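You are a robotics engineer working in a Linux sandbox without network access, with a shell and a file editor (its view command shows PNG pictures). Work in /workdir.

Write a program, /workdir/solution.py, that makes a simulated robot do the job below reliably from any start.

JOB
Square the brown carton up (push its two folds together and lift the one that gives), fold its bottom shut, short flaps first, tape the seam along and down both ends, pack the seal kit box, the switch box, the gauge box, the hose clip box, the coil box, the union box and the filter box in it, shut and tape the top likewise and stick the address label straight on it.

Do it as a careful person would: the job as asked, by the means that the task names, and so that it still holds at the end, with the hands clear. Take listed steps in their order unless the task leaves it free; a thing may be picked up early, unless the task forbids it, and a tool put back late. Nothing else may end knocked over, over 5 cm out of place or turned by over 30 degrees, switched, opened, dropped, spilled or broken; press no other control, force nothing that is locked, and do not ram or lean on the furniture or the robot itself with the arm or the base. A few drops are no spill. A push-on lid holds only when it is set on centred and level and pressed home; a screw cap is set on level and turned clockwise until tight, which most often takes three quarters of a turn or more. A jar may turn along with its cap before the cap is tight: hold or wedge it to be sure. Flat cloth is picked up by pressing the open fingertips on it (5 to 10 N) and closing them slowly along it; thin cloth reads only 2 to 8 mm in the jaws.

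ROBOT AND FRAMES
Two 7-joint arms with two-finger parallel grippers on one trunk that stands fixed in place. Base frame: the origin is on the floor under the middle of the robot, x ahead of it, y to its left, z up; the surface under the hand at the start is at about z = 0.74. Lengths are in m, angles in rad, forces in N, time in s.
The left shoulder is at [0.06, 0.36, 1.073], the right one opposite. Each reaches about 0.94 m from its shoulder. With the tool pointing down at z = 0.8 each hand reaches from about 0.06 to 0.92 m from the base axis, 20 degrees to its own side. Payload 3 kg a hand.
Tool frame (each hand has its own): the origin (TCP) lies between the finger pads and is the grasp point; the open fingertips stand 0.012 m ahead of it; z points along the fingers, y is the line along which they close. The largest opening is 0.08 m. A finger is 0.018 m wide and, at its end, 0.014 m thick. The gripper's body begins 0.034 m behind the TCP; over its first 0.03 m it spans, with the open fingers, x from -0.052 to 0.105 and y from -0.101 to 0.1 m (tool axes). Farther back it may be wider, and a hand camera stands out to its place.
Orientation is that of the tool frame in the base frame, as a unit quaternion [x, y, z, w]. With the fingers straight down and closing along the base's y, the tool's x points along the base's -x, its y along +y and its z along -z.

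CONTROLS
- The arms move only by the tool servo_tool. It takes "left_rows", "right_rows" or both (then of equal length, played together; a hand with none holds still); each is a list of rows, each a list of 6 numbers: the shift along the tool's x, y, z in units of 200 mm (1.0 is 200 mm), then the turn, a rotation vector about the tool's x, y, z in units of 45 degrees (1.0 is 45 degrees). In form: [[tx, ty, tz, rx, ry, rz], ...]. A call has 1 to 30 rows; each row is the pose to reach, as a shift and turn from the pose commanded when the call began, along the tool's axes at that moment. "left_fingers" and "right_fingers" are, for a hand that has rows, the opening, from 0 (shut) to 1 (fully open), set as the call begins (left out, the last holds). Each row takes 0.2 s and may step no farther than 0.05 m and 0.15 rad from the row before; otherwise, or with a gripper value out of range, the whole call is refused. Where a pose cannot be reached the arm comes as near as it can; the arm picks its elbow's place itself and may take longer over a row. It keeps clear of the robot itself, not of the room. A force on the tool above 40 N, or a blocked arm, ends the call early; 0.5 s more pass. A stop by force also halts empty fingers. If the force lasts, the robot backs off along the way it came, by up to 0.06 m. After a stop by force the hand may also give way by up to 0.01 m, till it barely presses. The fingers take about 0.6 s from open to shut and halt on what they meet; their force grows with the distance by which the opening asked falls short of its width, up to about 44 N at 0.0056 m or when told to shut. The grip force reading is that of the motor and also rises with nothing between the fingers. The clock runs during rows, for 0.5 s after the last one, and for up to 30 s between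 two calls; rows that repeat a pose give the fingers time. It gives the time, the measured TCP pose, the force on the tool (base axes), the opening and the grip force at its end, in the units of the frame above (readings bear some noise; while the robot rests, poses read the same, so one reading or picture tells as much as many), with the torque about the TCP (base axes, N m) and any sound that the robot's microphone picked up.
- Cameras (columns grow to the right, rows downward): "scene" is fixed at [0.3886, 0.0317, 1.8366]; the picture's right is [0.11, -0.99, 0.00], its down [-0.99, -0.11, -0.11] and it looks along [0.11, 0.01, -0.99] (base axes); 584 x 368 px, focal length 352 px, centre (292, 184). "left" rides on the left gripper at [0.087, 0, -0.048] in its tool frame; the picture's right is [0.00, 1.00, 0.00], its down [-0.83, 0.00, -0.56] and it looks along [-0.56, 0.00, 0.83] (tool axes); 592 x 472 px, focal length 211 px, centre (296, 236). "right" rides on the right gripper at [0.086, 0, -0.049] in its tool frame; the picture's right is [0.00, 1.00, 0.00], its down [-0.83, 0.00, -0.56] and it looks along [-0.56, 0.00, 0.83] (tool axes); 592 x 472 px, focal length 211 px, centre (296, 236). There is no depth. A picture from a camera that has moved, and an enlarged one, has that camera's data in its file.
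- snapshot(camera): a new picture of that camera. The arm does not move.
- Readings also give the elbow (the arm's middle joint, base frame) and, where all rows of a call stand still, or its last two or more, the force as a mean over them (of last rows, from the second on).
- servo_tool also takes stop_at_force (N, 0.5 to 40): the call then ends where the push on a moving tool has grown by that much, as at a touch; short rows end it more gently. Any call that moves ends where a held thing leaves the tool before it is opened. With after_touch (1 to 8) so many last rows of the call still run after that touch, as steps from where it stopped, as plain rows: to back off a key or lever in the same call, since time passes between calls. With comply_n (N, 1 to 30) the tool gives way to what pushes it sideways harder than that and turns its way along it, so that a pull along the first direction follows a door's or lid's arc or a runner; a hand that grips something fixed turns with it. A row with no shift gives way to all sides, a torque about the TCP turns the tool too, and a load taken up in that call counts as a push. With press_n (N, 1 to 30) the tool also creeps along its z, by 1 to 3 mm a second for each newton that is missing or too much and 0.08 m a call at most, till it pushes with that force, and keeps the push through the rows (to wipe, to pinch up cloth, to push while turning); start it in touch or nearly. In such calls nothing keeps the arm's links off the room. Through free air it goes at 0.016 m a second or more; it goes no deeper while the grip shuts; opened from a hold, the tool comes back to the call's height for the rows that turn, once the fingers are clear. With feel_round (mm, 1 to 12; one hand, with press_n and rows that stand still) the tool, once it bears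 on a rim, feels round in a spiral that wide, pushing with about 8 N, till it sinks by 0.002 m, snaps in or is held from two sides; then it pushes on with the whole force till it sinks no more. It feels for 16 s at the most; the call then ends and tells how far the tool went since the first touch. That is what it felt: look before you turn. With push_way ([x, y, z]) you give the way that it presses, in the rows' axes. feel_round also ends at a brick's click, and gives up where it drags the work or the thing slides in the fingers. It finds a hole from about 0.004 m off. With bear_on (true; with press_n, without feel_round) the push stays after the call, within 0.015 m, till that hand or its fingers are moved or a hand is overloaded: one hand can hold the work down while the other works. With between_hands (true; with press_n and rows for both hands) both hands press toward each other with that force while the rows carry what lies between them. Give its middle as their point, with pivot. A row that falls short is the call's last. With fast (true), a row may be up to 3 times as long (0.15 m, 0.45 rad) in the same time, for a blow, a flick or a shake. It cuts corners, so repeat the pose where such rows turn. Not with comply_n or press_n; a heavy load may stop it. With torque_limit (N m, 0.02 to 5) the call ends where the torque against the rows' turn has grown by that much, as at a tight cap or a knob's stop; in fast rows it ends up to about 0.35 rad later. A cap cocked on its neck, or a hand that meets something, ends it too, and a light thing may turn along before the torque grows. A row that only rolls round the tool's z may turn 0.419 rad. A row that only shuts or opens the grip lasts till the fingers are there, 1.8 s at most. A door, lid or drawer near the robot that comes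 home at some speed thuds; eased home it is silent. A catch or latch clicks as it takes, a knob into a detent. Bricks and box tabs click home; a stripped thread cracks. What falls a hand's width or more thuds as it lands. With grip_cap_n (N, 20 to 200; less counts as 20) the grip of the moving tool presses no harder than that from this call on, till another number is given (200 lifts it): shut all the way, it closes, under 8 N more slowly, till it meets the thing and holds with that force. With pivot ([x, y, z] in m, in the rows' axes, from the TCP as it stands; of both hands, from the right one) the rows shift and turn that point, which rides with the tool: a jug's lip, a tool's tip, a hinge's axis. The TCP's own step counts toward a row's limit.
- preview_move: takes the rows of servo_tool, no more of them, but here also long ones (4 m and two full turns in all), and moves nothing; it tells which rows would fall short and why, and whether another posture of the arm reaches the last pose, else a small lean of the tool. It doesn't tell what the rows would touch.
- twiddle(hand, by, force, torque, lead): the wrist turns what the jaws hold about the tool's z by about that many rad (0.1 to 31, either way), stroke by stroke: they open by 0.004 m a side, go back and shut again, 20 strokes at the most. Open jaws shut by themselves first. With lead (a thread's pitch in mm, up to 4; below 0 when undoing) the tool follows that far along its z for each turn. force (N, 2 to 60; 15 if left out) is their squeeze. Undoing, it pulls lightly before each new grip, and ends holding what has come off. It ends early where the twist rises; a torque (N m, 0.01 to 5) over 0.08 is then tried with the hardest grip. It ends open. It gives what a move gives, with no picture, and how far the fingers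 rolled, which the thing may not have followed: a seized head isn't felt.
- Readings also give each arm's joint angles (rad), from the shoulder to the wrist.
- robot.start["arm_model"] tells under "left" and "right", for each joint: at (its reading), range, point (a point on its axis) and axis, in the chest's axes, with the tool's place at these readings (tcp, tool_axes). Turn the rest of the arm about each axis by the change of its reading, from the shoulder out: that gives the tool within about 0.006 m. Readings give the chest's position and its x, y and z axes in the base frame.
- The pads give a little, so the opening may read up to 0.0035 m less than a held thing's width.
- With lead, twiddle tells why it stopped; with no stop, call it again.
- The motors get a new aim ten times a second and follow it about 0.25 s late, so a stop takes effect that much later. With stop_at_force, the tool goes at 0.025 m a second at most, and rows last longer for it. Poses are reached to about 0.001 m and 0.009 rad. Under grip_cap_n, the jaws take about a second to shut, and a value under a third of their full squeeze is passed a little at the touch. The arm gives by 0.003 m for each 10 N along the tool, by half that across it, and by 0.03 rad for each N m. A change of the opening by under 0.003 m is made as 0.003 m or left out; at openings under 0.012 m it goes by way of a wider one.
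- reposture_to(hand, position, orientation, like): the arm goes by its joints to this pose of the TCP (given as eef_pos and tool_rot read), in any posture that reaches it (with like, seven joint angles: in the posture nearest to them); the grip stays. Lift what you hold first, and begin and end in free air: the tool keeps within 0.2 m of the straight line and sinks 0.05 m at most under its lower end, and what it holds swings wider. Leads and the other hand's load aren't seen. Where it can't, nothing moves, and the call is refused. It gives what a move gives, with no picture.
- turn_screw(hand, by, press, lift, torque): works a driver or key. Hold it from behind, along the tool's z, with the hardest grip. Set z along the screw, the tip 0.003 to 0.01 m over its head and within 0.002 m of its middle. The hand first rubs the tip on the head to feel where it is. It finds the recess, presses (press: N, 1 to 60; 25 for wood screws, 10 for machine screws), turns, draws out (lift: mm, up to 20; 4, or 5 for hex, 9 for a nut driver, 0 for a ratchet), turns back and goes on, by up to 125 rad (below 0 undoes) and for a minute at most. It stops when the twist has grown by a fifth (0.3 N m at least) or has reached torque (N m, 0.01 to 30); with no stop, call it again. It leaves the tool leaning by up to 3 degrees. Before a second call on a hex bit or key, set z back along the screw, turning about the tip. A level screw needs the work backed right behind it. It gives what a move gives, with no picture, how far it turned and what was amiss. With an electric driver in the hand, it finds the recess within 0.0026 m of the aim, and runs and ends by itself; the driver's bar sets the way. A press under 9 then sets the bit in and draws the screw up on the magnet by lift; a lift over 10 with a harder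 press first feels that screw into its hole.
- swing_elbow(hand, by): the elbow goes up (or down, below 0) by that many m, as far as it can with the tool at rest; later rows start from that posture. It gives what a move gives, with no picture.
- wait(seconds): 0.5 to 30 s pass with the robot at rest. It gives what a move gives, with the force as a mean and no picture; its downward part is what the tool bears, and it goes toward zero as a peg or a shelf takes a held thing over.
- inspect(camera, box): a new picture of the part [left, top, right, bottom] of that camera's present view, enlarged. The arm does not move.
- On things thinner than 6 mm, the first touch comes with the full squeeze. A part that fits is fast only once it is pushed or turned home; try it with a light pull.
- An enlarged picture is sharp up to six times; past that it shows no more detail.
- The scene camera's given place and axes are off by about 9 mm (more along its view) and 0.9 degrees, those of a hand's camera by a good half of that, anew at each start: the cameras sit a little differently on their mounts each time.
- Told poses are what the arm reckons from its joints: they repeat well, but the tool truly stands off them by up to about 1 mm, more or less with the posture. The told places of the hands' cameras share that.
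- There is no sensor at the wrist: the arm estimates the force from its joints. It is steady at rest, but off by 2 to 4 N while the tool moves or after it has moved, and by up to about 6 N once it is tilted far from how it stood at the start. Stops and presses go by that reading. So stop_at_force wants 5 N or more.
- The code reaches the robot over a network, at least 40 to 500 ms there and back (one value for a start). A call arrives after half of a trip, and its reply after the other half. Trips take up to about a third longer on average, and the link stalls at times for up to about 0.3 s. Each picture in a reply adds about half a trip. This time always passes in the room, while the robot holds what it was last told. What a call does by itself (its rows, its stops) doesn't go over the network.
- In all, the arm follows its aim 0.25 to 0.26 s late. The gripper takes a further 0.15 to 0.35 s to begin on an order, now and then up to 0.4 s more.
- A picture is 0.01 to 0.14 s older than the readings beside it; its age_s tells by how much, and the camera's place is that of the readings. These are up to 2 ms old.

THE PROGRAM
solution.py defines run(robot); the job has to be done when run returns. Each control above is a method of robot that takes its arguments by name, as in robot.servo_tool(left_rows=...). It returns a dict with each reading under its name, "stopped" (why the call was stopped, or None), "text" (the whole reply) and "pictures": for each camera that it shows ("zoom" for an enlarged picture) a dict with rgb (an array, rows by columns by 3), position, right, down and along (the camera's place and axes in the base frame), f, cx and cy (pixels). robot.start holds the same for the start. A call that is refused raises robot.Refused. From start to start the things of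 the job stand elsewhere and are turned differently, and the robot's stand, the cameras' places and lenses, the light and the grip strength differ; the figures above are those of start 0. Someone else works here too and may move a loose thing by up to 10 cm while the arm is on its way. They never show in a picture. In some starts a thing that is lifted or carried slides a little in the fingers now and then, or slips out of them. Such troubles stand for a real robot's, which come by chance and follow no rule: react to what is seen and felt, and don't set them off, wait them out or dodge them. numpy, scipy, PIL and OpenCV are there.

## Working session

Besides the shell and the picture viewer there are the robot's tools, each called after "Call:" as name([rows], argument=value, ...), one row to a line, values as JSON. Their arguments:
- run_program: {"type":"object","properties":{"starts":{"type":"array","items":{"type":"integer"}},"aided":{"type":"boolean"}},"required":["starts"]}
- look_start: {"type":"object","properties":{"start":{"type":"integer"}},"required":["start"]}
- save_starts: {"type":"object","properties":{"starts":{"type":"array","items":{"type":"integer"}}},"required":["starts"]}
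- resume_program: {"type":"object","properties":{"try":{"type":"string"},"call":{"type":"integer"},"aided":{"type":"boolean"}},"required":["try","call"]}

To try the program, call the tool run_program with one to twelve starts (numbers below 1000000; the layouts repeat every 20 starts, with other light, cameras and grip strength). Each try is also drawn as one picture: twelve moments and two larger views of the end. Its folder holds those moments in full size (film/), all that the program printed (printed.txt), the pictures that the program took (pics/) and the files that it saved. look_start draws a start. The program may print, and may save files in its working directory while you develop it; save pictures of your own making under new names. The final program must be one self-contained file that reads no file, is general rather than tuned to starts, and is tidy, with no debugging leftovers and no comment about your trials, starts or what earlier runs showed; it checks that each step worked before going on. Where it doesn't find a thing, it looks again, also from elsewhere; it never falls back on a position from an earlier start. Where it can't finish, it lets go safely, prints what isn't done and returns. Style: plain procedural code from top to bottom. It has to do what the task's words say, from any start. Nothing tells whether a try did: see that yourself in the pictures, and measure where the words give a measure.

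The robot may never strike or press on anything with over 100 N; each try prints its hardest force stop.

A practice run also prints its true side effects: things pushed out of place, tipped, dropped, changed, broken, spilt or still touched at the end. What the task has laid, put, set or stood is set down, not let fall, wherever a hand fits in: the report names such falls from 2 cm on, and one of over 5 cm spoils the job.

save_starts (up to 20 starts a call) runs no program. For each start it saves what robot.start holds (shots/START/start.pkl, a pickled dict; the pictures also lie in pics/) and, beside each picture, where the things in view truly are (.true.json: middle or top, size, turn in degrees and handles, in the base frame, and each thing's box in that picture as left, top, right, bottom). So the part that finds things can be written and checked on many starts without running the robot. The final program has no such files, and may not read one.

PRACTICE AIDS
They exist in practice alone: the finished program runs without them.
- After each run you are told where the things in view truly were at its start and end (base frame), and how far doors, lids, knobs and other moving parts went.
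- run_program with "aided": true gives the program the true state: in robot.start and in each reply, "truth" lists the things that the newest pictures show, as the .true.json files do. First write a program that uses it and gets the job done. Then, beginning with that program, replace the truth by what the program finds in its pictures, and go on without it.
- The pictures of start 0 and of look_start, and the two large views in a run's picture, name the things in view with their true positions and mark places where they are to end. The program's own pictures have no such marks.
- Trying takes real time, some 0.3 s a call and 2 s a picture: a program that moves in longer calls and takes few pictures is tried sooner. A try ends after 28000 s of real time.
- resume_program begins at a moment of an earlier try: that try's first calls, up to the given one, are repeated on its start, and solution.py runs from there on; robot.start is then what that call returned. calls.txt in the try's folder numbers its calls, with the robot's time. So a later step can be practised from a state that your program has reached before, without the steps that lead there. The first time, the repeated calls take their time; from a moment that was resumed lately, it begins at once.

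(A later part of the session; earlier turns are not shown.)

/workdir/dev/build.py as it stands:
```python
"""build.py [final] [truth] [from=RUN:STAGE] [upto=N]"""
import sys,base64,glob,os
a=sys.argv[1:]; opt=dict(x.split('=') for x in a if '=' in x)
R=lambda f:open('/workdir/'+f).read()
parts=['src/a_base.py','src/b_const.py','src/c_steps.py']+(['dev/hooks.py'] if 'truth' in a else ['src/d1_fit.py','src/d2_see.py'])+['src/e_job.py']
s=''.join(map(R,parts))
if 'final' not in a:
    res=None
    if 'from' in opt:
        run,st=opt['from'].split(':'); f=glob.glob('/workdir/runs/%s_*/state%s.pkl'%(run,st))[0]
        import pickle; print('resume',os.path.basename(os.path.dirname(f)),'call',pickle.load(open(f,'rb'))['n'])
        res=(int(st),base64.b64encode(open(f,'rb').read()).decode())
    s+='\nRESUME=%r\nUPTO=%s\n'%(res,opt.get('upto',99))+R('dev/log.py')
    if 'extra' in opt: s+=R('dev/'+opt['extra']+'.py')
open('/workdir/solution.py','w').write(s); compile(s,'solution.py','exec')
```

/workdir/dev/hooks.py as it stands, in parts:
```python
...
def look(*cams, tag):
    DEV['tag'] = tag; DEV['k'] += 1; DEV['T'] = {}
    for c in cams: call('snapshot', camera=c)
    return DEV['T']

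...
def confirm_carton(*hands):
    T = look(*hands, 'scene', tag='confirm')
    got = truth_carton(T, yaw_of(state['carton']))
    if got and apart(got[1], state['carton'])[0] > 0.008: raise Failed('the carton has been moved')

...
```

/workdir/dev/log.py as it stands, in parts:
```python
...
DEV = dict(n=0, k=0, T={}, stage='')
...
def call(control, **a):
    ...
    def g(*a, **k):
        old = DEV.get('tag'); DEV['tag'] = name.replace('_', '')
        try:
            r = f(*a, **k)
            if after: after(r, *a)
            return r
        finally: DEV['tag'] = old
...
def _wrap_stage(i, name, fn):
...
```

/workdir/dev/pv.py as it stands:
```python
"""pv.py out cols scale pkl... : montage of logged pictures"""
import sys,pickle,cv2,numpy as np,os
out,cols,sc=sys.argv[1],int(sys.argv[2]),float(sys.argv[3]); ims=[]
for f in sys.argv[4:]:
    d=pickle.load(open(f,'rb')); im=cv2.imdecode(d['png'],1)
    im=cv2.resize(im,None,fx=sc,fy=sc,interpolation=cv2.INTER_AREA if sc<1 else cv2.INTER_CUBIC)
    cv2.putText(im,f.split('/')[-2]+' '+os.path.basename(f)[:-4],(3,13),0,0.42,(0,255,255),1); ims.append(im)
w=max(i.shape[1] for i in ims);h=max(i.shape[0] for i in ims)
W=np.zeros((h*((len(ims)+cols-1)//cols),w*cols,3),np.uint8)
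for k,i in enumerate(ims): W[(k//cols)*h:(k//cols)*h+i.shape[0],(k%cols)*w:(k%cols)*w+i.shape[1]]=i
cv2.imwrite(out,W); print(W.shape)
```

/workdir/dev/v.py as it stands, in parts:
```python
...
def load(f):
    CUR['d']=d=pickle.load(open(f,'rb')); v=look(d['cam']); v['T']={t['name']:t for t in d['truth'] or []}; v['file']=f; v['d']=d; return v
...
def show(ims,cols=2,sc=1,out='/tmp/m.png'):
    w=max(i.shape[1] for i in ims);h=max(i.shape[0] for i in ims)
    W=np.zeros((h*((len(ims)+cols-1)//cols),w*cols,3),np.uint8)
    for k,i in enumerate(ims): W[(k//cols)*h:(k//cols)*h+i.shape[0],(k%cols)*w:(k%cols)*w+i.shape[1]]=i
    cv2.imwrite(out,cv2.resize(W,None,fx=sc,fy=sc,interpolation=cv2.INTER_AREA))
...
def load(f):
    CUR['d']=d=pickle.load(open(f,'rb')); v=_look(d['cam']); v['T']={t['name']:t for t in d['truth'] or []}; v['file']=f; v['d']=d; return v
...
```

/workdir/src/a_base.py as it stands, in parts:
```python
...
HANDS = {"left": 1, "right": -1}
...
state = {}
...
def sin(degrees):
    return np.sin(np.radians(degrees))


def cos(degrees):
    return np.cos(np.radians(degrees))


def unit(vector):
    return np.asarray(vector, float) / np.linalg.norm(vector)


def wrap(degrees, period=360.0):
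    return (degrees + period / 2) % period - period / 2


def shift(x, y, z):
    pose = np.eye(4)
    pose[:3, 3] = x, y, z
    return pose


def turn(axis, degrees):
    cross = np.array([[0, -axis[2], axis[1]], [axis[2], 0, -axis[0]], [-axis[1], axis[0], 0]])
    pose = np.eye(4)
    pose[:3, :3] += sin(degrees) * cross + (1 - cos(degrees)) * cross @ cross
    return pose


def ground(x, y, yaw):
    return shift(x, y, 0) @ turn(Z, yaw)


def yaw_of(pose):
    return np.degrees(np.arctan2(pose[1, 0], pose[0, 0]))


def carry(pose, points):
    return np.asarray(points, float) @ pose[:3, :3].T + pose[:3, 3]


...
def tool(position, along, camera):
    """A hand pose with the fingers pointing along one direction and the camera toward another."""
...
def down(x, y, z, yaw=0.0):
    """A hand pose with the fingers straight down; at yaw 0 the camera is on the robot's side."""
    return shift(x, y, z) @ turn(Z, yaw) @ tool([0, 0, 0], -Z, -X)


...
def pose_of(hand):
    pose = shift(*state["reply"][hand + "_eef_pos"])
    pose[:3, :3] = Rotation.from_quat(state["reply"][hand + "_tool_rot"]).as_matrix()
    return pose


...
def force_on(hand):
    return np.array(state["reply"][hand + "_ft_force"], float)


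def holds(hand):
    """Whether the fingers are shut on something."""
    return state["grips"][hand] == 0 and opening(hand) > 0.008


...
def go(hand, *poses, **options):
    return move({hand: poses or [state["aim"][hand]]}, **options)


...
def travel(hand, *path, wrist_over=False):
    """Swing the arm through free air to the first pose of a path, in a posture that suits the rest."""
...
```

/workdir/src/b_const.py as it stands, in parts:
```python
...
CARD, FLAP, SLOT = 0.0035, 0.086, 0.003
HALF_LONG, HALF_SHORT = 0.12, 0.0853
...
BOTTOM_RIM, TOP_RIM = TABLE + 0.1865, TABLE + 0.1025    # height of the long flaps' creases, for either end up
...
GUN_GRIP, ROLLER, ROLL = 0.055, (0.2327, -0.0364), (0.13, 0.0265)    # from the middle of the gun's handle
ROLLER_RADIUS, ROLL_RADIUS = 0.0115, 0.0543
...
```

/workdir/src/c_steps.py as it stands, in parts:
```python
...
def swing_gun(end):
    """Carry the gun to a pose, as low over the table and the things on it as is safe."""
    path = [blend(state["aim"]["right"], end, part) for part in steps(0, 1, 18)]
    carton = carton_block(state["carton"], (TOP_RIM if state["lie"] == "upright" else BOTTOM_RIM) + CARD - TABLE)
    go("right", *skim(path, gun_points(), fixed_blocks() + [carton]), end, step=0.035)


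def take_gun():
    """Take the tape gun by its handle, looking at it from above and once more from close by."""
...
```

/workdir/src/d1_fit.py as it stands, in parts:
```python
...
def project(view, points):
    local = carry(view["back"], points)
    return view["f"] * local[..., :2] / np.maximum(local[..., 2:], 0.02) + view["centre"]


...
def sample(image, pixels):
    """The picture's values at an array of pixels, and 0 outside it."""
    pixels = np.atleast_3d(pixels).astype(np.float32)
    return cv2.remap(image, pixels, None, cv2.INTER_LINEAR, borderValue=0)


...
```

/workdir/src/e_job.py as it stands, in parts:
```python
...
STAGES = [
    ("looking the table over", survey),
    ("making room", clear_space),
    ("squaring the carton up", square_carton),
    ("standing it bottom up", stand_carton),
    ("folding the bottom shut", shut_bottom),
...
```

Call:
run_program(starts=[6], aided=true)

```text
start 6: the program ran to its end; ended at 676 s after 292 calls; force stops 1, the hardest at 57 N; side effects: none; picture: runs/071_start6/film.png
truly, at the start (base frame, m): brown carton middle [0.56, -0.015, 0.742], turned -90.0 degrees; seal kit box middle [0.486, 0.382, 0.752], turned 154.0 degrees; brown carton inside top [0.515, -0.015, 0.828], turned -90.0 degrees; switch box middle [0.606, 0.164, 0.754], turned -69.0 degrees; gauge box middle [0.777, 0.327, 0.758], turned 170.0 degrees; hose clip box middle [0.631, 0.281, 0.755], turned 81.0 degrees; coil box middle [0.767, 0.029, 0.76], turned 60.0 degrees; union box middle [0.738, 0.112, 0.753], turned 97.0 degrees; filter box middle [0.439, 0.289, 0.759], turned 90.0 degrees; address label middle [0.79, -0.3, 0.815], turned -90.0 degrees; brown carton back top flap middle [0.654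, -0.185, 0.752], turned to 0.0 degrees (shut 90.0, open 0.0); brown carton back wall middle [0.56, -0.185, 0.752], turned to 178.0 degrees (shut 90.0, open 0.0); brown carton back bottom flap middle [0.466, -0.185, 0.752], turned to 0.0 degrees (shut 90.0, open 0.0); label feeder middle [0.816, -0.3, 0.777], turned -90.0 degrees; blue tape gun middle [0.579, -0.453, 0.769], turned 5.0 degrees; brown carton front top flap middle [0.654, -0.015, 0.742], turned to 0.0 degrees (shut 90.0, open 0.0)
truly, at the end (base frame, m): brown carton middle [0.46, -0.079, 0.876], turned -125.0 degrees; seal kit box middle [0.486, 0.382, 0.752], turned 154.0 degrees; brown carton inside top [0.531, -0.129, 0.921], turned -125.0 degrees; switch box middle [0.606, 0.164, 0.754], turned -69.0 degrees; gauge box middle [0.777, 0.327, 0.758], turned 170.0 degrees; hose clip box middle [0.631, 0.281, 0.755], turned 81.0 degrees; coil box middle [0.767, 0.029, 0.76], turned 60.0 degrees; union box middle [0.738, 0.112, 0.753], turned 97.0 degrees; filter box middle [0.439, 0.289, 0.759], turned 90.0 degrees; address label middle [0.79, -0.3, 0.815], turned -90.0 degrees; brown carton right bottom flap middle [0.486, -0.195, 0.923], turned to 90.0 degrees (shut 90.0, open 0.0); brown carton front bottom flap middle [0.495, -0.104, 0.927], turned to 90.2 degrees (shut 90.0, open 0.0); brown carton right wall middle [0.46, -0.23, 0.876], turned to 88.9 degrees (shut 90.0, open 0.0); brown carton left bottom flap middle [0.575, -0.065, 0.923], turned to 90.0 degrees (shut 90.0, open 0.0); brown carton left wall middle [0.6, -0.03, 0.876], turned to 88.9 degrees (shut 90.0, open 0.0); brown carton back bottom flap middle [0.565, -0.156, 0.927], turned to 89.6 degrees (shut 90.0, open 0.0)
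truly, parts that move: brown carton back top flap turns from 90 (shut) to 0 (open) degrees: 0 at the start, 0 to 0.5 on the way, 0.5 at the end; brown carton back wall turns from 90 (shut) to 0 (open) degrees: 178 at the start, 45 to 178 on the way, 91.1 at the end; brown carton back bottom flap turns from 90 (shut) to 0 (open) degrees: 0 at the start, 0 to 90.3 on the way, 89.6 at the end; brown carton front top flap turns from 90 (shut) to 0 (open) degrees: 0 at the start, -0.2 to 0.4 on the way, 0.4 at the end; brown carton left top flap turns from 90 (shut) to 0 (open) degrees: 0 at the start, 0 to 0 on the way, -0 at the end; brown carton front bottom flap turns from 90 (shut) to 0 (open) degrees: 0 at the start, -0.1 to 90.3 on the way, 90.2 at the end; brown carton left bottom flap turns from 90 (shut) to 0 (open) degrees: 0 at the start, 0 to 146.2 on the way, 90 at the end; brown carton left wall turns from 90 (shut) to 0 (open) degrees: 2 at the start, 2 to 90.5 on the way, 88.9 at the end
  -53.3] -0.0
     tape False
While trying to bring the carton into place: the right arm cannot reach its place.
    carton bottom up [ 0.531 -0.132 54.949] rack 89.0 [90. 90. 88. 88.] share 0.87 err [ 71.  -53.4] -0.1
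While trying to bring the carton into place: the right arm cannot reach its place.
    carton bottom up [ 0.531 -0.132 54.939] rack 88.9 [90. 90. 88. 90.] share 0.85 err [ 71.3 -53.2] -0.1
While trying to bring the carton into place: the right arm cannot reach its place.
    carton bottom up [ 0.531 -0.133 54.994] rack 89.0 [90. 90. 87. 88.] share 0.85 err [ 70.9 -53.5] -0.0
While trying to bring the carton into place: the right arm cannot reach its place.
    carton bottom up [ 0.531 -0.132 54.946] rack 89.0 [89. 90. 87. 90.] share 0.85 err [ 71.1 -53.5] -0.1
While trying to bring the carton into place: the right arm cannot reach its place.
    carton bottom up [ 0.531 -0.132 54.975] rack 89.0 [89. 90. 87. 90.] share 0.85 err [ 71.  -53.4] -0.0
While trying to tape the bottom: could not bring the carton into place.
    carton bottom up [ 0.531 -0.132 54.983] rack 89.0 [87. 90. 87. 90.] share 0.85 err [ 71.1 -53.4] -0.0
     tape False
While trying to bring the carton into place: the right arm cannot reach its place.
    carton bottom up [ 0.531 -0.133 54.986] rack 88.9 [89. 90. 88. 90.] share 0.84 err [ 71.  -53.5] -0.0
While trying to bring the carton into place: the right arm cannot reach its place.
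    carton bottom up [ 0.531 -0.132 54.894] rack 88.9 [90. 90. 88. 88.] share 0.86 err [ 71.1 -53.4] -0.1
While trying to bring the carton into place: the right arm cannot reach its place.
    carton bottom up [ 0.531 -0.132 54.924] rack 89.0 [90. 90. 88. 90.] share 0.85 err [ 71.2 -53.4] -0.1
While trying to bring the carton into place: the right arm cannot reach its place.
    carton bottom up [ 0.531 -0.132 55.003] rack 88.8 [90. 90. 88. 88.] share 0.87 err [ 71.  -53.4] 0.0
While trying to bring the carton into place: the right arm cannot reach its place.
    carton bottom up [ 0.531 -0.132 54.945] rack 89.1 [90. 90. 87. 89.] share 0.87 err [ 71.1 -53.4] -0.1
While trying to tape the bottom: could not bring the carton into place.
    carton bottom up [ 0.531 -0.132 54.987] rack 89.1 [89. 90. 87. 90.] share 0.86 err [ 71.  -53.4] -0.0
     tape False
Stopped: could not tape the bottom. Not done: taping the bottom, turning the carton over, packing the boxes, folding the top shut, taping the top, sticking the label on.
== end: call 292 t=676
```

```bash
cd /workdir && head -40 runs/071_start6/printed.txt | cut -c1-260; ls runs/071_start6 | head -70 | tr '\n' ' '
```

```text
== stage 0 looking the table over: call 0 t=0
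    table 0.36400000000000016 0.592000000000001 0.8240000000000005 spot (0.48400000000000015, -0.1487995175071007)
== stage 1 making room: call 26 t=34
== stage 2 squaring the carton up: call 26 t=34
    carton lying [ 0.484 -0.153 -0.84 ] rack 89.4 [-0.  1. -0. -3.] share 0.87 err [-0.5 -2. ] 0.2
== stage 3 standing it bottom up: call 44 t=97
    carton bottom up [ 0.485 -0.151 90.03 ] rack 90.2 [-3. -2. -0. -1.] share 0.81 err [88.1 -2.2] 0.0
== stage 4 folding the bottom shut: call 57 t=125
    carton bottom up [ 0.487 -0.153 89.718] rack 89.6 [90. 67. -0.  0.] share 0.94 err [87.4 -2.3] -0.3
    carton bottom up [ 0.486 -0.149 30.332] rack 90.2 [90. 57. -1. -1.] share 0.83 err [ 44.8 -77.2] 0.3
    carton bottom up [ 0.488 -0.152 30.56 ] rack 88.6 [90. 90. 51. 53.] share 0.87 err [ 43.7 -78.3] -0.4
== stage 5 taping the bottom: call 100 t=233
     gun [ 0.488 -0.48   4.959] err [ 1.1 -3.2] -0.0
        inhand 111 blue tape gun [-0.039  0.017 -0.001] [ 0.055  0.    -0.002] tilt 0 F [-1.9  1.3  4.6]
        inhand 112 blue tape gun [-0.039  0.018 -0.001] [ 0.055 -0.    -0.002] tilt 1 F [ 0.6  1.8 -3.8]
        inhand 113 blue tape gun [-0.039  0.018 -0.   ] [ 0.055  0.    -0.001] tilt 90 F [-1.6  1.4 -2.8]
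        inhand 114 blue tape gun [-0.039  0.017 -0.001] [ 0.055  0.001 -0.001] tilt 90 F [ 3.1  0.9 -3.1]
        inhand 115 blue tape gun [-0.038  0.017 -0.001] [ 0.055 -0.    -0.001] tilt 90 F [1.2 0.6 2.6]
        inhand 116 blue tape gun [-0.038  0.018 -0.001] [ 0.055 -0.    -0.002] tilt 90 F [2.  0.9 4.6]
        inhand 120 blue tape gun [-0.039  0.017 -0.002] [ 0.055 -0.    -0.002] tilt 90 F [ 0.5  0.8 -3.9]
        inhand 122 blue tape gun [-0.039  0.017  0.001] [ 0.055  0.001 -0.005] tilt 90 F [-5.6 -4.6 -3.4]
        inhand 123 blue tape gun [-0.039  0.017  0.   ] [ 0.054  0.    -0.005] tilt 91 F [-8.3 -3.3 -3.7]
        inhand 124 blue tape gun [-0.039  0.018 -0.   ] [ 0.055  0.001 -0.004] tilt 92 F [-1.2  1.4 -6.4]
        inhand 125 blue tape gun [-0.039  0.018  0.001] [ 0.054  0.001 -0.006] tilt 95 F [-12.1  -7.9  14.5]
      call 126 t=307 servo_tool: stopped in row 3 (right hand): the force on the tool passed its limit at 57 N (the readings are from after the stop); the commanded pose is now the me  L [0.4726, -0.0772, 0.9439] [-1.5, 0.0, 1.4] R [0.4438, -0.3492, 1.03] [3.5
        inhand 126 blue tape gun [-0.033  0.017  0.01 ] [ 0.058  0.    -0.017] tilt 99 F [ 3.5 -1.4 -4.9]
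While trying to tape the bottom: stopped in row 3 (right hand): the force on the tool passed its limit at 57 N (the readings are from after the stop); the commanded pose is now the measured one.
        inhand 127 blue tape gun [-0.032  0.018  0.01 ] [ 0.057  0.001 -0.017] tilt 102 F [ 0.4 -0.2 -5. ]
        inhand 128 blue tape gun [-0.034  0.018  0.004] [ 0.059  0.001 -0.007] tilt 10 F [0.7 3.1 0.4]
    carton bottom up [ 0.496 -0.145 35.047] rack 89.2 [90. 90. 88. 86.] share 0.88 err [ 49.3 -73.8] 0.0
     tape False
     gun [ 0.457 -0.474  1.868] err [ 1.  -3.1] -0.1
        inhand 152 blue tape gun [-0.037  0.018 -0.002] [ 0.057  0.001 -0.002] tilt 0 F [-2.   1.8  3.9]
        inhand 153 blue tape gun [-0.037  0.018 -0.002] [ 0.056  0.    -0.003] tilt 0 F [-0.9  2.  -2.1]
        inhand 154 blue tape gun [-0.039  0.018  0.008] [ 0.053  0.001 -0.013] tilt 103 F [-2.8 -1.1 -1.8]
        inhand 155 blue tape gun [-0.039  0.017  0.009] [ 0.052  0.    -0.013] tilt 103 F [ 4.6  3.3 -3.3]
        inhand 156 blue tape gun [-0.038  0.017  0.008] [ 0.052  0.    -0.013] tilt 103 F [0.9 0.3 2.8]
        inhand 157 blue tape gun [-0.039  0.018  0.009] [ 0.053  0.    -0.013] tilt 104 F [3.3 1.2 5.4]
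        inhand 161 blue tape gun [-0.037  0.018  0.003] [ 0.056  0.001 -0.006] tilt 94 F [-0.2 -0.6 -2.4]
        inhand 163 blue tape gun [-0.037  0.018  0.003] [ 0.056 -0.    -0.006] tilt 91 F [-3.4 -3.6 -3.1]
calls.txt film film.png pics printed.txt solution.py state0.pkl state1.pkl state2.pkl state3.pkl state4.pkl state5.pkl v002_calibrate_left.pkl v004_calibrate_right.pkl v006_calibrate_left.pkl v008_calibrate_left.pkl v010_calibrate_left.pkl v012_calibrate_left.pkl v014_calibrate_right.pkl v016_calibrate_right.pkl v018_calibrate_right.pkl v020_calibrate_right.pkl v021_stage_left.pkl v022_stage_right.pkl v024_stage_left.pkl v025_seegun_right.pkl v026_seelabel_right.pkl v030_confirmcarton_left.pkl v031_confirmcarton_right.pkl v043_seecarton_left.pkl v044_seecarton_right.pkl v047_confirmcarton_left.pkl v048_confirmcarton_right.pkl v056_seecarton_left.pkl v057_seecarton_right.pkl v060_confirmcarton_left.pkl v061_confirmcarton_right.pkl v069_seecarton_left.pkl v070_seecarton_right.pkl v072_confirmcarton_right.pkl v079_seecarton_left.pkl v080_seecarton_right.pkl v082_confirmcarton_left.pkl v083_confirmcarton_right.pkl v090_confirmcarton_left.pkl v091_confirmcarton_right.pkl v099_seecarton_left.pkl v100_seecarton_right.pkl v102_confirmcarton_left.pkl v103_confirmcarton_right.pkl v106_seegun_right.pkl v108_confirmgun_right.pkl v135_seecarton_left.pkl v136_seecarton_right.pkl v137_seetape_left.pkl v138_seetape_right.pkl v140_seetape_left.pkl v143_confirmcarton_left.pkl v144_confirmcarton_right.pkl v147_seegun_right.pkl v149_confirmgun_right.pkl v175_seecarton_left.pkl v176_seecarton_right.pkl v177_seetape_left.pkl v178_seetape_right.pkl v180_seetape_left.pkl v186_seecarton_left.pkl v187_seecarton_right.pkl v192_seecarton_left.pkl v193_seecarton_right.pkl 
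```

```bash
cd /workdir && sed -n 40,62p runs/071_start6/printed.txt | cut -c1-220; sed -n 110,135p runs/071_start6/calls.txt | cut -c1-150; python3 dev/pv.py /tmp/m.png 3 0.8 runs/071_start6/v13[78]*.pkl runs/071_start6/v140*.pkl runs/071_start6/v17[78]*.pkl runs/071_start6/v180*.pkl
```

```text
        inhand 163 blue tape gun [-0.037  0.018  0.003] [ 0.056 -0.    -0.006] tilt 91 F [-3.4 -3.6 -3.1]
        inhand 164 blue tape gun [-0.038  0.017  0.003] [ 0.055  0.001 -0.007] tilt 92 F [-3.4 -1.8 -1.9]
        inhand 165 blue tape gun [-0.038  0.018  0.003] [ 0.055  0.001 -0.007] tilt 95 F [ 0.1  1.7 -4.1]
        inhand 166 blue tape gun [-0.036  0.018  0.011] [ 0.053  0.    -0.018] tilt 110 F [-9.6  1.4  1.3]
        inhand 167 blue tape gun [-0.038  0.018  0.005] [ 0.055  0.001 -0.009] tilt 8 F [-0.4  1.8  0. ]
        inhand 168 blue tape gun [-0.038  0.017  0.003] [ 0.056  0.    -0.006] tilt 5 F [ 0.3 -0.4  3.3]
      call 169 t=415 servo_tool: stopped in row 5 (right hand): the force on the tool changed by as much as was asked; the commanded pose now lies on the row's line, as far along as t  L [0.473, -0.0715, 0.9431] [-1.9, 0
        inhand 169 blue tape gun [-0.038  0.018  0.   ] [ 0.056  0.001 -0.001] tilt 0 F [0.4 0.9 1. ]
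    carton bottom up [ 0.531 -0.132 54.951] rack 88.9 [90. 90. 88. 88.] share 0.85 err [ 71.  -53.4] -0.0
     tape False
While trying to bring the carton into place: the right arm cannot reach its place.
    carton bottom up [ 0.531 -0.133 54.944] rack 88.9 [90. 90. 87. 88.] share 0.86 err [ 70.9 -53.5] -0.1
While trying to bring the carton into place: the right arm cannot reach its place.
    carton bottom up [ 0.531 -0.132 54.898] rack 88.8 [90. 90. 88. 88.] share 0.86 err [ 71.1 -53.4] -0.1
While trying to bring the carton into place: the right arm cannot reach its place.
    carton bottom up [ 0.531 -0.132 54.937] rack 89.1 [90. 90. 88. 90.] share 0.86 err [ 71.3 -53.2] -0.1
While trying to bring the carton into place: the right arm cannot reach its place.
    carton bottom up [ 0.531 -0.132 54.941] rack 89.0 [89. 90. 88. 90.] share 0.85 err [ 71.  -53.4] -0.1
While trying to bring the carton into place: the right arm cannot reach its place.
    carton bottom up [ 0.531 -0.132 54.969] rack 88.9 [89. 90. 88. 90.] share 0.86 err [ 71.  -53.3] -0.0
While trying to tape the bottom: could not bring the carton into place.
    carton bottom up [ 0.531 -0.132 54.955] rack 88.8 [90. 90. 88. 88.] share 0.86 err [ 71.  -53.3] -0.0
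     tape False
110 249.0 s servo_tool
111 250.9 s servo_tool
112 252.1 s servo_tool
113 257.3 s servo_tool
114 260.1 s servo_tool
115 265.4 s servo_tool
116 267.8 s servo_tool
117 270.0 s servo_tool
118 276.0 s servo_tool
119 282.6 s servo_tool
120 286.4 s servo_tool
121 293.1 s servo_tool
122 295.3 s servo_tool
123 297.9 s servo_tool
124 304.3 s servo_tool
125 306.2 s servo_tool
126 307.2 s servo_tool
127 308.7 s servo_tool
128 313.1 s servo_tool
129 314.9 s servo_tool
130 318.3 s servo_tool
131 320.0 s reposture_to
132 321.8 s servo_tool
133 324.3 s servo_tool
134 326.6 s reposture_to
135 326.7 s snapshot
(756, 1422, 3)
```

View /tmp/m.png

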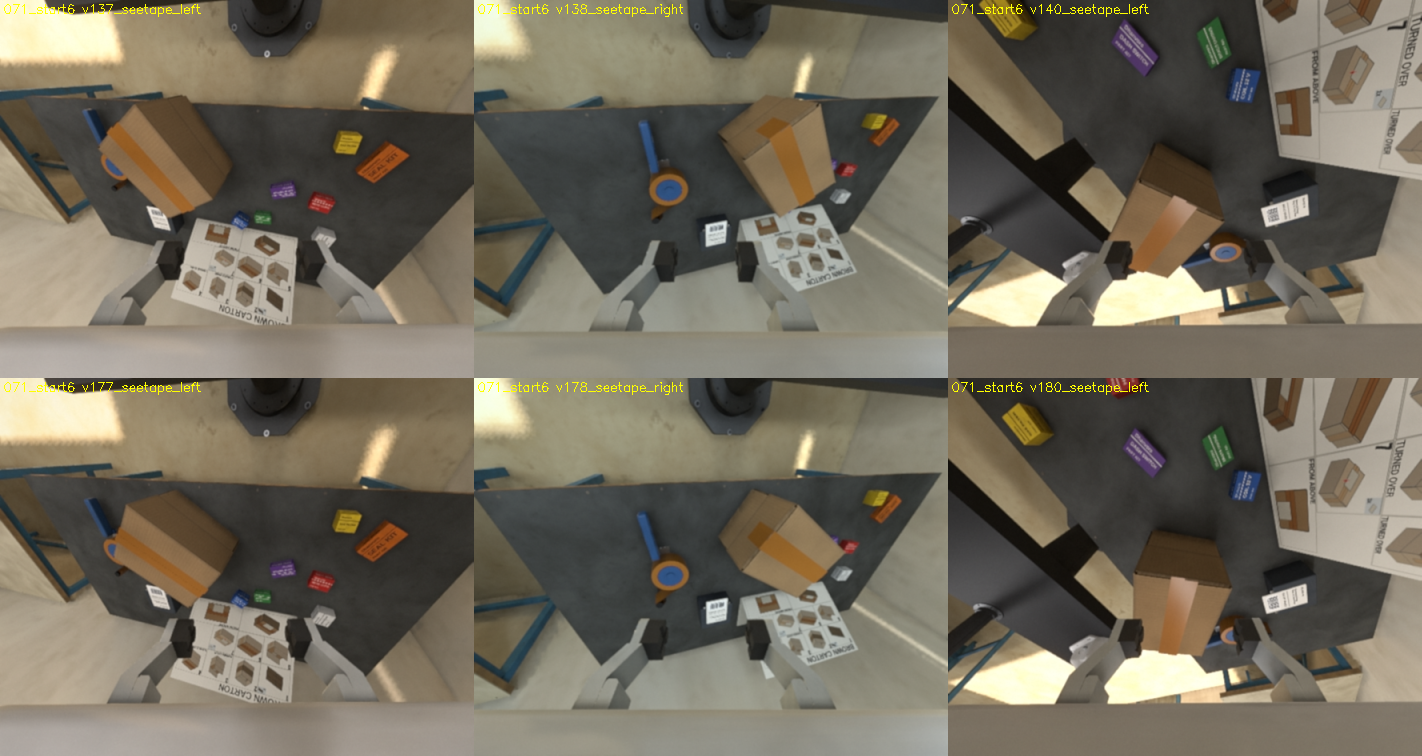

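```bash
cd /workdir && cat > /tmp/b.py <<'EOF'
exec(open('/workdir/dev/v.py').read())
def restore(run,k):
    state.update(pickle.load(open('runs/%s/state%d.pkl'%(run,k),'rb'))['state'])
restore('071_start6',5); np.set_printoptions(precision=2,suppress=True,linewidth=190)
ims=[]
for n,C in (('140',ground(0.496,-0.145,35.05)),('180',ground(0.531,-0.132,54.95))):
    w=load(glob.glob('runs/071_start6/v%s*'%n)[0]); top=BOTTOM_RIM+CARD
    p=project(w,carry(C,[0.1235,0,top-0.03])).astype(int)
    crop=w['rgb'][p[1]-50:p[1]+50,p[0]-70:p[0]+70]
    ims.append(cv2.resize(np.clip(crop[...,::-1]*130,0,255).astype(np.uint8),None,fx=4,fy=4,interpolation=cv2.INTER_CUBIC))
    for z in (0.012,0.022,0.032,0.045,0.06):
        pts=carry(C,[[0.1235,y,top-z] for y in np.linspace(-0.06,0.06,9)])
        print(n,z,sample(w['hsv'],project(w,pts)[None])[0][:,1], sample(w['hsv'],project(w,pts)[None])[0][4])
    print(unit(carry(np.linalg.inv(w['back']@C),[0,0,0])-[0.1235,0,top]))
show(ims)
EOF
python3 /tmp/b.py; cat dev/tour.py | head -30
```

```text
140 0.012 [0.49 0.49 0.49 0.47 0.45 0.45 0.47 0.47 0.45] [29.03  0.45  1.42]
140 0.022 [0.49 0.5  0.48 0.49 0.49 0.49 0.48 0.49 0.49] [32.55  0.49  1.34]
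140 0.032 [0.5  0.5  0.49 0.5  0.5  0.49 0.51 0.49 0.5 ] [32.59  0.5   1.31]
140 0.045 [0.5  0.49 0.5  0.49 0.49 0.49 0.5  0.5  0.5 ] [31.76  0.49  1.31]
140 0.06 [0.5  0.49 0.49 0.48 0.5  0.48 0.49 0.5  0.51] [32.16  0.5   1.32]
[0.54 0.33 0.78]
180 0.012 [0.49 0.47 0.48 0.49 0.48 0.47 0.47 0.46 0.47] [30.81  0.48  1.38]
180 0.022 [0.5  0.51 0.5  0.5  0.5  0.48 0.49 0.5  0.48] [31.38  0.5   1.36]
180 0.032 [0.5  0.5  0.5  0.5  0.51 0.5  0.51 0.51 0.5 ] [31.92  0.51  1.32]
180 0.045 [0.51 0.5  0.5  0.51 0.51 0.5  0.5  0.52 0.49] [32.03  0.51  1.31]
180 0.06 [0.51 0.51 0.5  0.5  0.49 0.5  0.5  0.5  0.5 ] [32.78  0.49  1.34]
[0.62 0.12 0.78]

def peek(h, cam, target, name, half=0.07):
    al = unit(np.array(target) - cam); best = None
    for roll in range(0, 360, 45):
        C = tool(cam, al, (turn(al, roll)[:3, :3] @ unit(np.cross(al, Z + [0.01, 0, 0]))))
        mount = tool([0.0865, 0, -0.0485], [-0.56, 0, 0.83], X)
        P = C @ np.linalg.inv(mount)
        low = carry(P, hand_points(0.08))
        if clearance(low, fixed_blocks() + [carton_block(state['carton'], 0.19 if state['lie'] == 'bottom up' else 0.11)]) < 0.04: continue
        r, q = plan_posture(h, [P])
        if q is not None and (best is None or r - 0.3 * P[2, 2] > best[0]): best = (r - 0.3 * P[2, 2], P)
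    if best is None: return print('no peek', name)
    try: travel(h, best[1])
    except Failed as e: return print('peek', e)
    DEV['tag'] = name; w = 211 * half / np.linalg.norm(np.array(target) - cam)
    call('inspect', camera=h, box=[int(296 - w * 1.25), int(236 - w), int(296 + w * 1.25), int(236 + w)])
    park(h)

def tour(tag):
    c = state['carton']; top = (BOTTOM_RIM if state['lie'] == 'bottom up' else TOP_RIM)
    peek('left', carry(c, [0.2, 0.2, top + 0.13]), carry(c, [0.123, 0, top - 0.03]), tag + 'far')
    peek('right', carry(c, [-0.26, -0.17, top + 0.12]), carry(c, [-0.123, 0, top - 0.03]), tag + 'near')
    peek('left', carry(c, [-0.03, 0.05, top + 0.3]), carry(c, [0, 0, top]), tag + 'top', 0.13)

_press = press_label
def press_label(l):
    _press(l); see_carton({'upright': state['carton']}); see_label_on_carton(); tour('end')

_move = move
def move(paths, **k):
```

View /tmp/m.png

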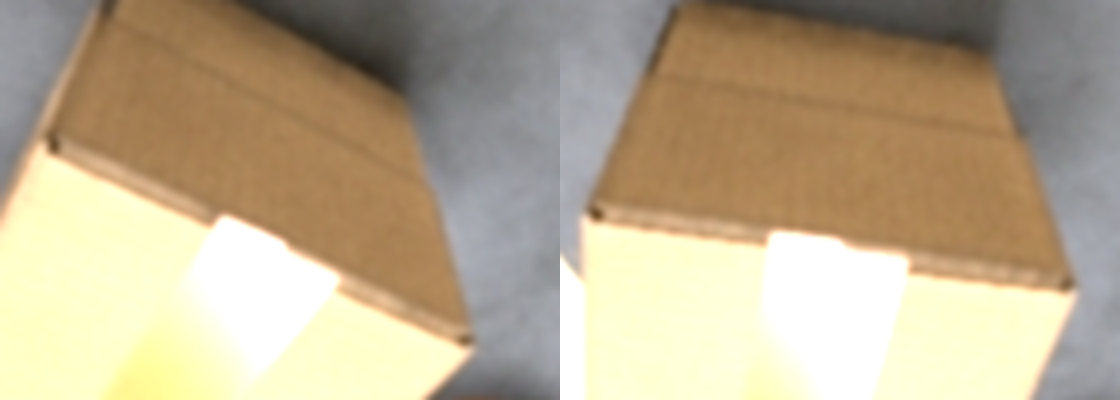

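```bash
cd /workdir && sed -n '/def truth_carton/,/def see_carton/p' dev/hooks.py; cat > dev/gunlog.py <<'EOF'

_move0 = move
def _true_frame(T):
    """carton frame from any wall / flap pair seen"""
    c = state['carton']; back = np.linalg.inv(c); out = {}
    for n, t in T.items():
        if n.startswith('brown carton') and (n.endswith('wall') or n == 'brown carton'):
            out[n[13:] or 'front'] = np.round(1000 * carry(back, t['centre'])[:2], 1).tolist()
    return out, round(wrap(T['brown carton']['yaw'] - yaw_of(c), 90), 1) if 'brown carton' in T else None
def move(paths, **k):
    try: return _move0(paths, **k)
    finally:
        if 'right' in paths and holds('right'):
            T = {t['name']: t for t in state['reply'].get('truth') or []}
            P = pose_of('right'); back = np.linalg.inv(P); g = T.get('blue tape gun')
            top = (BOTTOM_RIM if state['lie'] == 'bottom up' else TOP_RIM) + CARD
            r = carry(np.linalg.inv(state['carton']) @ P, [GUN_GRIP - ROLLER[0], ROLLER[1], 0]) - [0, 0, top]
            print('      gun', DEV['n'], 'roller', np.round(1000 * r), g and np.round(1000 * carry(back, g['handles'][0])), g and g['tilt'], 'F', carry(turn(Z, -yaw_of(state['carton'])), force_on('right')).round(0), 'T', np.round(P[:3, :3].T @ state['reply']['right_wrist_torque'], 2), 'L', force_on('left')[2], *_true_frame(T))
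EOF
cat > dev/p22.py <<'EOF'
exec(open('/workdir/dev/gunlog.py').read()) if False else None
EOF
cat dev/gunlog.py > dev/p22.py; cat >> dev/p22.py <<'EOF'
def tape_probe():
    carton, rim = state['carton'], BOTTOM_RIM
    top, end = rim + CARD, HALF_LONG + CARD + ROLLER_RADIUS
    def gun(x, height, lean):
        roller = tool([x, 0, top + height], Y, [-cos(lean), 0, sin(lean)])
        return carton @ roller @ shift(ROLLER[0] - GUN_GRIP, -ROLLER[1], 0)
    holding = lambda height: carton @ down(-0.08, 0, top + 0.012 + height)
    travel("left", holding(0.16), holding(0)); confirm_carton(*HANDS)
    go("left", holding(0.06), holding(-0.008), step=[0.03, 0.005], grip=0.08)
    take_gun(); look('left'); call('snapshot', camera='scene')
    swing_gun(gun(end + 0.02, 0.04, 92))
    go('right', gun(end + 0.015, -0.055, 92), step=0.02)
    for d in (0.005, 0, -0.004, -0.008, -0.012, -0.016):
        go('right', *[gun(end + d, -0.055, 92)] * 4, step=0.003)
    raise SystemExit
STAGES[5] = _wrap_stage(5, 'probe', tape_probe)
EOF
python3 dev/build.py from=071:5 extra=p22
```

```text
def truth_carton(T, guess):
    w = {n[13:].split()[0]: np.array(v['centre']) for n, v in T.items() if n.endswith('wall')}
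    if 'brown carton' in T: w['front'] = np.array(T['brown carton']['centre'])
    rack = [v['now'] if 'back' in n else 180 - v['now'] for n, v in T.items() if n.endswith('wall')]
    rack = 180 - rack[0] if rack else 90
    now = {n[13:]: v['now'] for n, v in T.items() if n.endswith('flap')}
    if 'back' in w:
        ax = T['brown carton back wall']['axis']
        if abs(ax[2]) < 0.3 and abs(w['back'][2] - 0.745 - 0.17 * sin(rack)) < 0.012:
            yaw = wrap(np.degrees(np.arctan2(ax[1], ax[0])), 180)
            return 'lying', ground(*w['back'][:2], yaw) @ shift(0, 0.17 * cos(rack), 0), rack, [0], [0]
    i = T.get('brown carton inside')
    if i and abs(i['top'][2] - 0.828) < 0.003 and 'back' not in w and len(w) < 2:
        return 'lying', ground(*i['top'][:2], wrap(i['yaw'] + 90, 180)) @ shift(0.045, 0, 0), 2, [0], [0]
    pairs = [(a, b) for a, b in (('left', 'right'), ('front', 'back')) if a in w and b in w]
    if not pairs: return None
    a, b = pairs[0]; c = (w[a] + w[b]) / 2; d = w[a] - w[b]
    lie = 'bottom up' if c[2] > 0.87 else 'on end' if c[2] > 0.84 else 'upright' if c[2] < 0.81 else 'other'
    if lie == 'on end':
        if 'front' not in w or 'back' not in w: return None
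        d = w['front'] - w['back']; yaw = wrap(np.degrees(np.arctan2(d[1], d[0])) + 90, 180)
    else:
        yaw = np.degrees(np.arctan2(d[1], d[0])) + (90 if a == 'front' else 0)
        yaw += (rack - 90) * 0
    yaw = guess + wrap(yaw - guess, 180)
    end = 'bottom' if lie == 'bottom up' else 'top'
    short = [v for n, v in now.items() if end in n and n.split()[0] in ('left', 'right')] or [-1]
    long = [v for n, v in now.items() if end in n and n.split()[0] in ('front', 'back')] or [-1]
    return lie, ground(*c[:2], yaw), rack, short, long

def see_carton(guesses):
resume 071_start6 call 100
```

Call:
resume_program(try="071_start6", call=100, aided=true)

```text
start 6: the program ran to its end; ended at 269 s after 22 calls; force stops 0; side effects: spares carton back bottom is still touched; spares carton front bottom is still touched; pk gun is still touched; picture: runs/072_start6/film.png
truly, at the start (base frame, m): brown carton middle [0.56, -0.015, 0.742], turned -90.0 degrees; seal kit box middle [0.486, 0.382, 0.752], turned 154.0 degrees; brown carton inside top [0.515, -0.015, 0.828], turned -90.0 degrees; switch box middle [0.606, 0.164, 0.754], turned -69.0 degrees; gauge box middle [0.777, 0.327, 0.758], turned 170.0 degrees; hose clip box middle [0.631, 0.281, 0.755], turned 81.0 degrees; coil box middle [0.767, 0.029, 0.76], turned 60.0 degrees; union box middle [0.738, 0.112, 0.753], turned 97.0 degrees; filter box middle [0.439, 0.289, 0.759], turned 90.0 degrees; address label middle [0.79, -0.3, 0.815], turned -90.0 degrees; brown carton back top flap middle [0.654, -0.185, 0.752], turned to 0.0 degrees (shut 90.0, open 0.0); brown carton back wall middle [0.56, -0.185, 0.752], turned to 178.0 degrees (shut 90.0, open 0.0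); brown carton back bottom flap middle [0.466, -0.185, 0.752], turned to 0.0 degrees (shut 90.0, open 0.0); label feeder middle [0.816, -0.3, 0.777], turned -90.0 degrees; blue tape gun middle [0.579, -0.453, 0.769], turned 5.0 degrees; brown carton front top flap middle [0.654, -0.015, 0.742], turned to 0.0 degrees (shut 90.0, open 0.0)
truly, at the end (base frame, m): brown carton middle [0.443, -0.075, 0.877], turned -149.0 degrees; seal kit box middle [0.486, 0.382, 0.752], turned 154.0 degrees; brown carton inside top [0.487, -0.149, 0.921], turned -149.0 degrees; switch box middle [0.606, 0.164, 0.754], turned -69.0 degrees; gauge box middle [0.777, 0.327, 0.758], turned 170.0 degrees; hose clip box middle [0.631, 0.281, 0.755], turned 81.0 degrees; coil box middle [0.767, 0.029, 0.76], turned 60.0 degrees; union box middle [0.738, 0.112, 0.753], turned 97.0 degrees; filter box middle [0.439, 0.289, 0.759], turned 90.0 degrees; address label middle [0.79, -0.3, 0.815], turned -90.0 degrees; brown carton right bottom flap middle [0.419, -0.191, 0.923], turned to 90.1 degrees (shut 90.0, open 0.0); blue tape gun middle [0.644, -0.06, 1.013], turned 35.0 degrees; brown carton right wall middle [0.382, -0.212, 0.876], turned to 88.9 degrees (shut 90.0, open 0.0); brown carton back bottom flap middle [0.507, -0.188, 0.927], turned to 90.0 degrees (shut 90.0, open 0.0); brown carton front bottom flap middle [0.465, -0.112, 0.927], turned to 90.3 degrees (shut 90.0, open 0.0); brown carton back wall middle [0.529, -0.225, 0.877], turned to 91.1 degrees (shut 90.0, open 0.0)
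truly, parts that move: brown carton back top flap turns from 90 (shut) to 0 (open) degrees: 0 at the start, 0 to 0.9 on the way, 0.9 at the end; brown carton back wall turns from 90 (shut) to 0 (open) degrees: 178 at the start, 45 to 178 on the way, 91.1 at the end; brown carton back bottom flap turns from 90 (shut) to 0 (open) degrees: 0 at the start, 0 to 90 on the way, 90 at the end; brown carton front top flap turns from 90 (shut) to 0 (open) degrees: 0 at the start, 0 to 1.2 on the way, 0.8 at the end; brown carton front bottom flap turns from 90 (shut) to 0 (open) degrees: 0 at the start, -0.1 to 90.3 on the way, 90.3 at the end; brown carton left bottom flap turns from 90 (shut) to 0 (open) degrees: 0 at the start, 0 to 146.2 on the way, 90 at the end; brown carton left wall turns from 90 (shut) to 0 (open) degrees: 2 at the start, 2 to 135 on the way, 88.9 at the end; brown carton left top flap turns from 90 (shut) to 0 (open) degrees: 0 at the start, 0 to 0 on the way, -0 at the end
== stage 5 probe: call 100 t=233
     gun [ 0.488 -0.48   4.953] err [ 0.9 -3.3] -0.0
      gun 111 roller [  27. -416. -162.] [55.  0. -2.] 0 F [-0.  3.  3.] T [ 0.47 -0.32 -0.2 ] L 11.7 {'front': [2.2, 89.6], 'right wall': [-121.4, 2.3], 'back wall': [-0.6, -84.1]} 0.4
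      gun 112 roller [  27. -417. -139.] [56.  1. -2.] 1 F [ 0.  1. -5.] T [ 0.25  0.38 -0.1 ] L 12.0 {'front': [2.2, 89.6], 'right wall': [-121.4, 2.3], 'back wall': [-0.6, -84.1]} 0.4
      gun 115 roller [156.   2.  38.] [56. -0. -2.] 90 F [-0.  2. -3.] T [-0.1  -0.25  0.1 ] L 12.8 {'front': [2.2, 89.6], 'right wall': [-121.4, 2.3], 'back wall': [-0.6, -84.1]} 0.4
      gun 116 roller [148.   0. -57.] [56. -0. -2.] 90 F [ 0.  1. -4.] T [-0.06 -0.13  0.05] L 11.8 {'front': [2.2, 89.6], 'right wall': [-121.4, 2.3], 'back wall': [-0.6, -84.1]} 0.4
      gun 117 roller [138.   1. -56.] [55. -0. -2.] 90 F [ 1. -2. -4.] T [ 0.02 -0.02 -0.05] L 12.0 {'front': [2.2, 89.6], 'right wall': [-121.4, 2.3], 'back wall': [-0.6, -84.1]} 0.4
      gun 118 roller [133.   0. -56.] [55.  0. -1.] 90 F [ 1. -2. -6.] T [-0.02  0.07  0.02] L 12.1 {'front': [2.2, 89.6], 'right wall': [-121.4, 2.3], 'back wall': [-0.6, -84.1]} 0.4
      gun 119 roller [133.  -0. -57.] [55.  0. -2.] 90 F [ 3. -0. -5.] T [-0.11  0.07 -0.41] L 12.1 {'front': [2.2, 89.6], 'right wall': [-121.4, 2.3], 'back wall': [-0.6, -84.1]} 0.4
      gun 120 roller [132.   0. -57.] [55. -0. -1.] 90 F [ 5. -0. -6.] T [-0.2   0.2  -0.86] L 12.3 {'front': [2.2, 89.6], 'right wall': [-121.4, 2.3], 'back wall': [-0.6, -84.1]} 0.4
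      gun 121 roller [130.   0. -57.] [56. -0. -2.] 90 F [ 7. -1. -4.] T [-0.18  0.08 -1.18] L 12.3 {'front': [0.8, 89.3], 'right wall': [-121.4, 2.3], 'back wall': [-1.9, -84.5]} 0.4
      gun 122 roller [127.  -0. -57.] [55. -1. -1.] 90 F [ 8.  0. -3.] T [-0.07 -0.02 -1.3 ] L 12.2 {'front': [0.8, 89.3], 'right wall': [-121.4, 2.3], 'back wall': [-1.4, -83.6]} 0.4
== end: call 122 t=269
```

```bash
cd /workdir && ls runs/06[2-9]*/v*far* runs/06[2-9]*/v*tape* 2>/dev/null; for r in 065 066 067 068; do echo $r; diff <(sed -n '/^def run_tape/,/^# ----/p' runs/${r}_start6/solution.py) <(sed -n '/^def run_tape/,/^# ----/p' src/c_steps.py) | head -30; done 2>&1 | cut -c1-170 | tail -60
```

```text
runs/068_start6/v462_endfar_left.pkl
065
16a17
>     confirm_carton(*HANDS)
18c19,21
<     roll((end + 0.035, 0.1, 92, 0.03), (end + 0.015, -0.055, 92, 0.02), (end - 0.008, -0.055, 92, 0.004))
---
>     take_gun()
>     swing_gun(gun(end + 0.02, 0.04, 92))
>     roll((end + 0.015, -0.055, 92, 0.02), (end - 0.008, -0.055, 92, 0.004))
28c31,33
<     roll((-0.002 - end, -0.072, 52, 0.004), (-0.03 - end, -0.072, 50, 0.005), (-0.04 - end, 0.06, 70, 0.02))
---
>     roll((-0.002 - end, -0.072, 52, 0.004), (-0.03 - end, -0.072, 50, 0.005))
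>     go("right", gun(-0.025 - end, -0.06, 85) @ shift(0, 0, -0.13), step=0.03)
>     lay_gun_down()
31c36
<     park("left")
---
>     park()
066
16a17
>     confirm_carton(*HANDS)
19c20
<     swing_gun(gun(end + 0.02, 0.04, 92), carton, top)
---
>     swing_gun(gun(end + 0.02, 0.04, 92))
32d32
<     swing_gun(raised(gun_grasp(state["gun home"]), 0.025), carton, top)
067
16a17
>     confirm_carton(*HANDS)
19c20
<     swing_gun(gun(end + 0.02, 0.04, 92), carton, top)
---
>     swing_gun(gun(end + 0.02, 0.04, 92))
32d32
<     swing_gun(raised(gun_grasp(state["gun home"]), 0.025), carton, top)
068
16a17
>     confirm_carton(*HANDS)
19c20
<     swing_gun(gun(end + 0.02, 0.04, 92), carton, top)
---
>     swing_gun(gun(end + 0.02, 0.04, 92))
32d32
<     swing_gun(raised(gun_grasp(state["gun home"]), 0.025), carton, top)
```

```bash
cd /workdir && ls runs/065_start6/v*.pkl | sed -n '10,24p' | tr '\n' ' '; ls runs/068_start6/v*.pkl | tr '\n' ' '; python3 dev/pv.py /tmp/m.png 3 0.8 runs/068_start6/v462* runs/065_start6/v12[56]* runs/065_start6/v14[01]* runs/065_start6/v15[56]* runs/065_start6/v17[01]*
```

```text
runs/065_start6/v023_confirm_left.pkl runs/065_start6/v024_confirm_right.pkl runs/065_start6/v025_confirm_scene.pkl runs/065_start6/v037_carton_left.pkl runs/065_start6/v038_carton_right.pkl runs/065_start6/v039_carton_scene.pkl runs/065_start6/v042_confirm_left.pkl runs/065_start6/v043_confirm_right.pkl runs/065_start6/v044_confirm_scene.pkl runs/065_start6/v052_carton_left.pkl runs/065_start6/v053_carton_right.pkl runs/065_start6/v054_carton_scene.pkl runs/065_start6/v064_carton_left.pkl runs/065_start6/v065_carton_right.pkl runs/065_start6/v066_carton_scene.pkl runs/068_start6/v417_confirm_left.pkl runs/068_start6/v418_confirm_right.pkl runs/068_start6/v419_confirm_scene.pkl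 runs/068_start6/v427_carton_left.pkl runs/068_start6/v428_carton_right.pkl runs/068_start6/v429_carton_scene.pkl runs/068_start6/v431_label_right.pkl runs/068_start6/v435_nearlabel_right.pkl runs/068_start6/v446_carton_left.pkl runs/068_start6/v447_carton_right.pkl runs/068_start6/v448_carton_scene.pkl runs/068_start6/v458_carton_left.pkl runs/068_start6/v459_carton_right.pkl runs/068_start6/v460_carton_scene.pkl runs/068_start6/v462_endfar_left.pkl runs/068_start6/v465_endnear_right.pkl runs/068_start6/v468_endtop_left.pkl (1134, 1422, 3)
```

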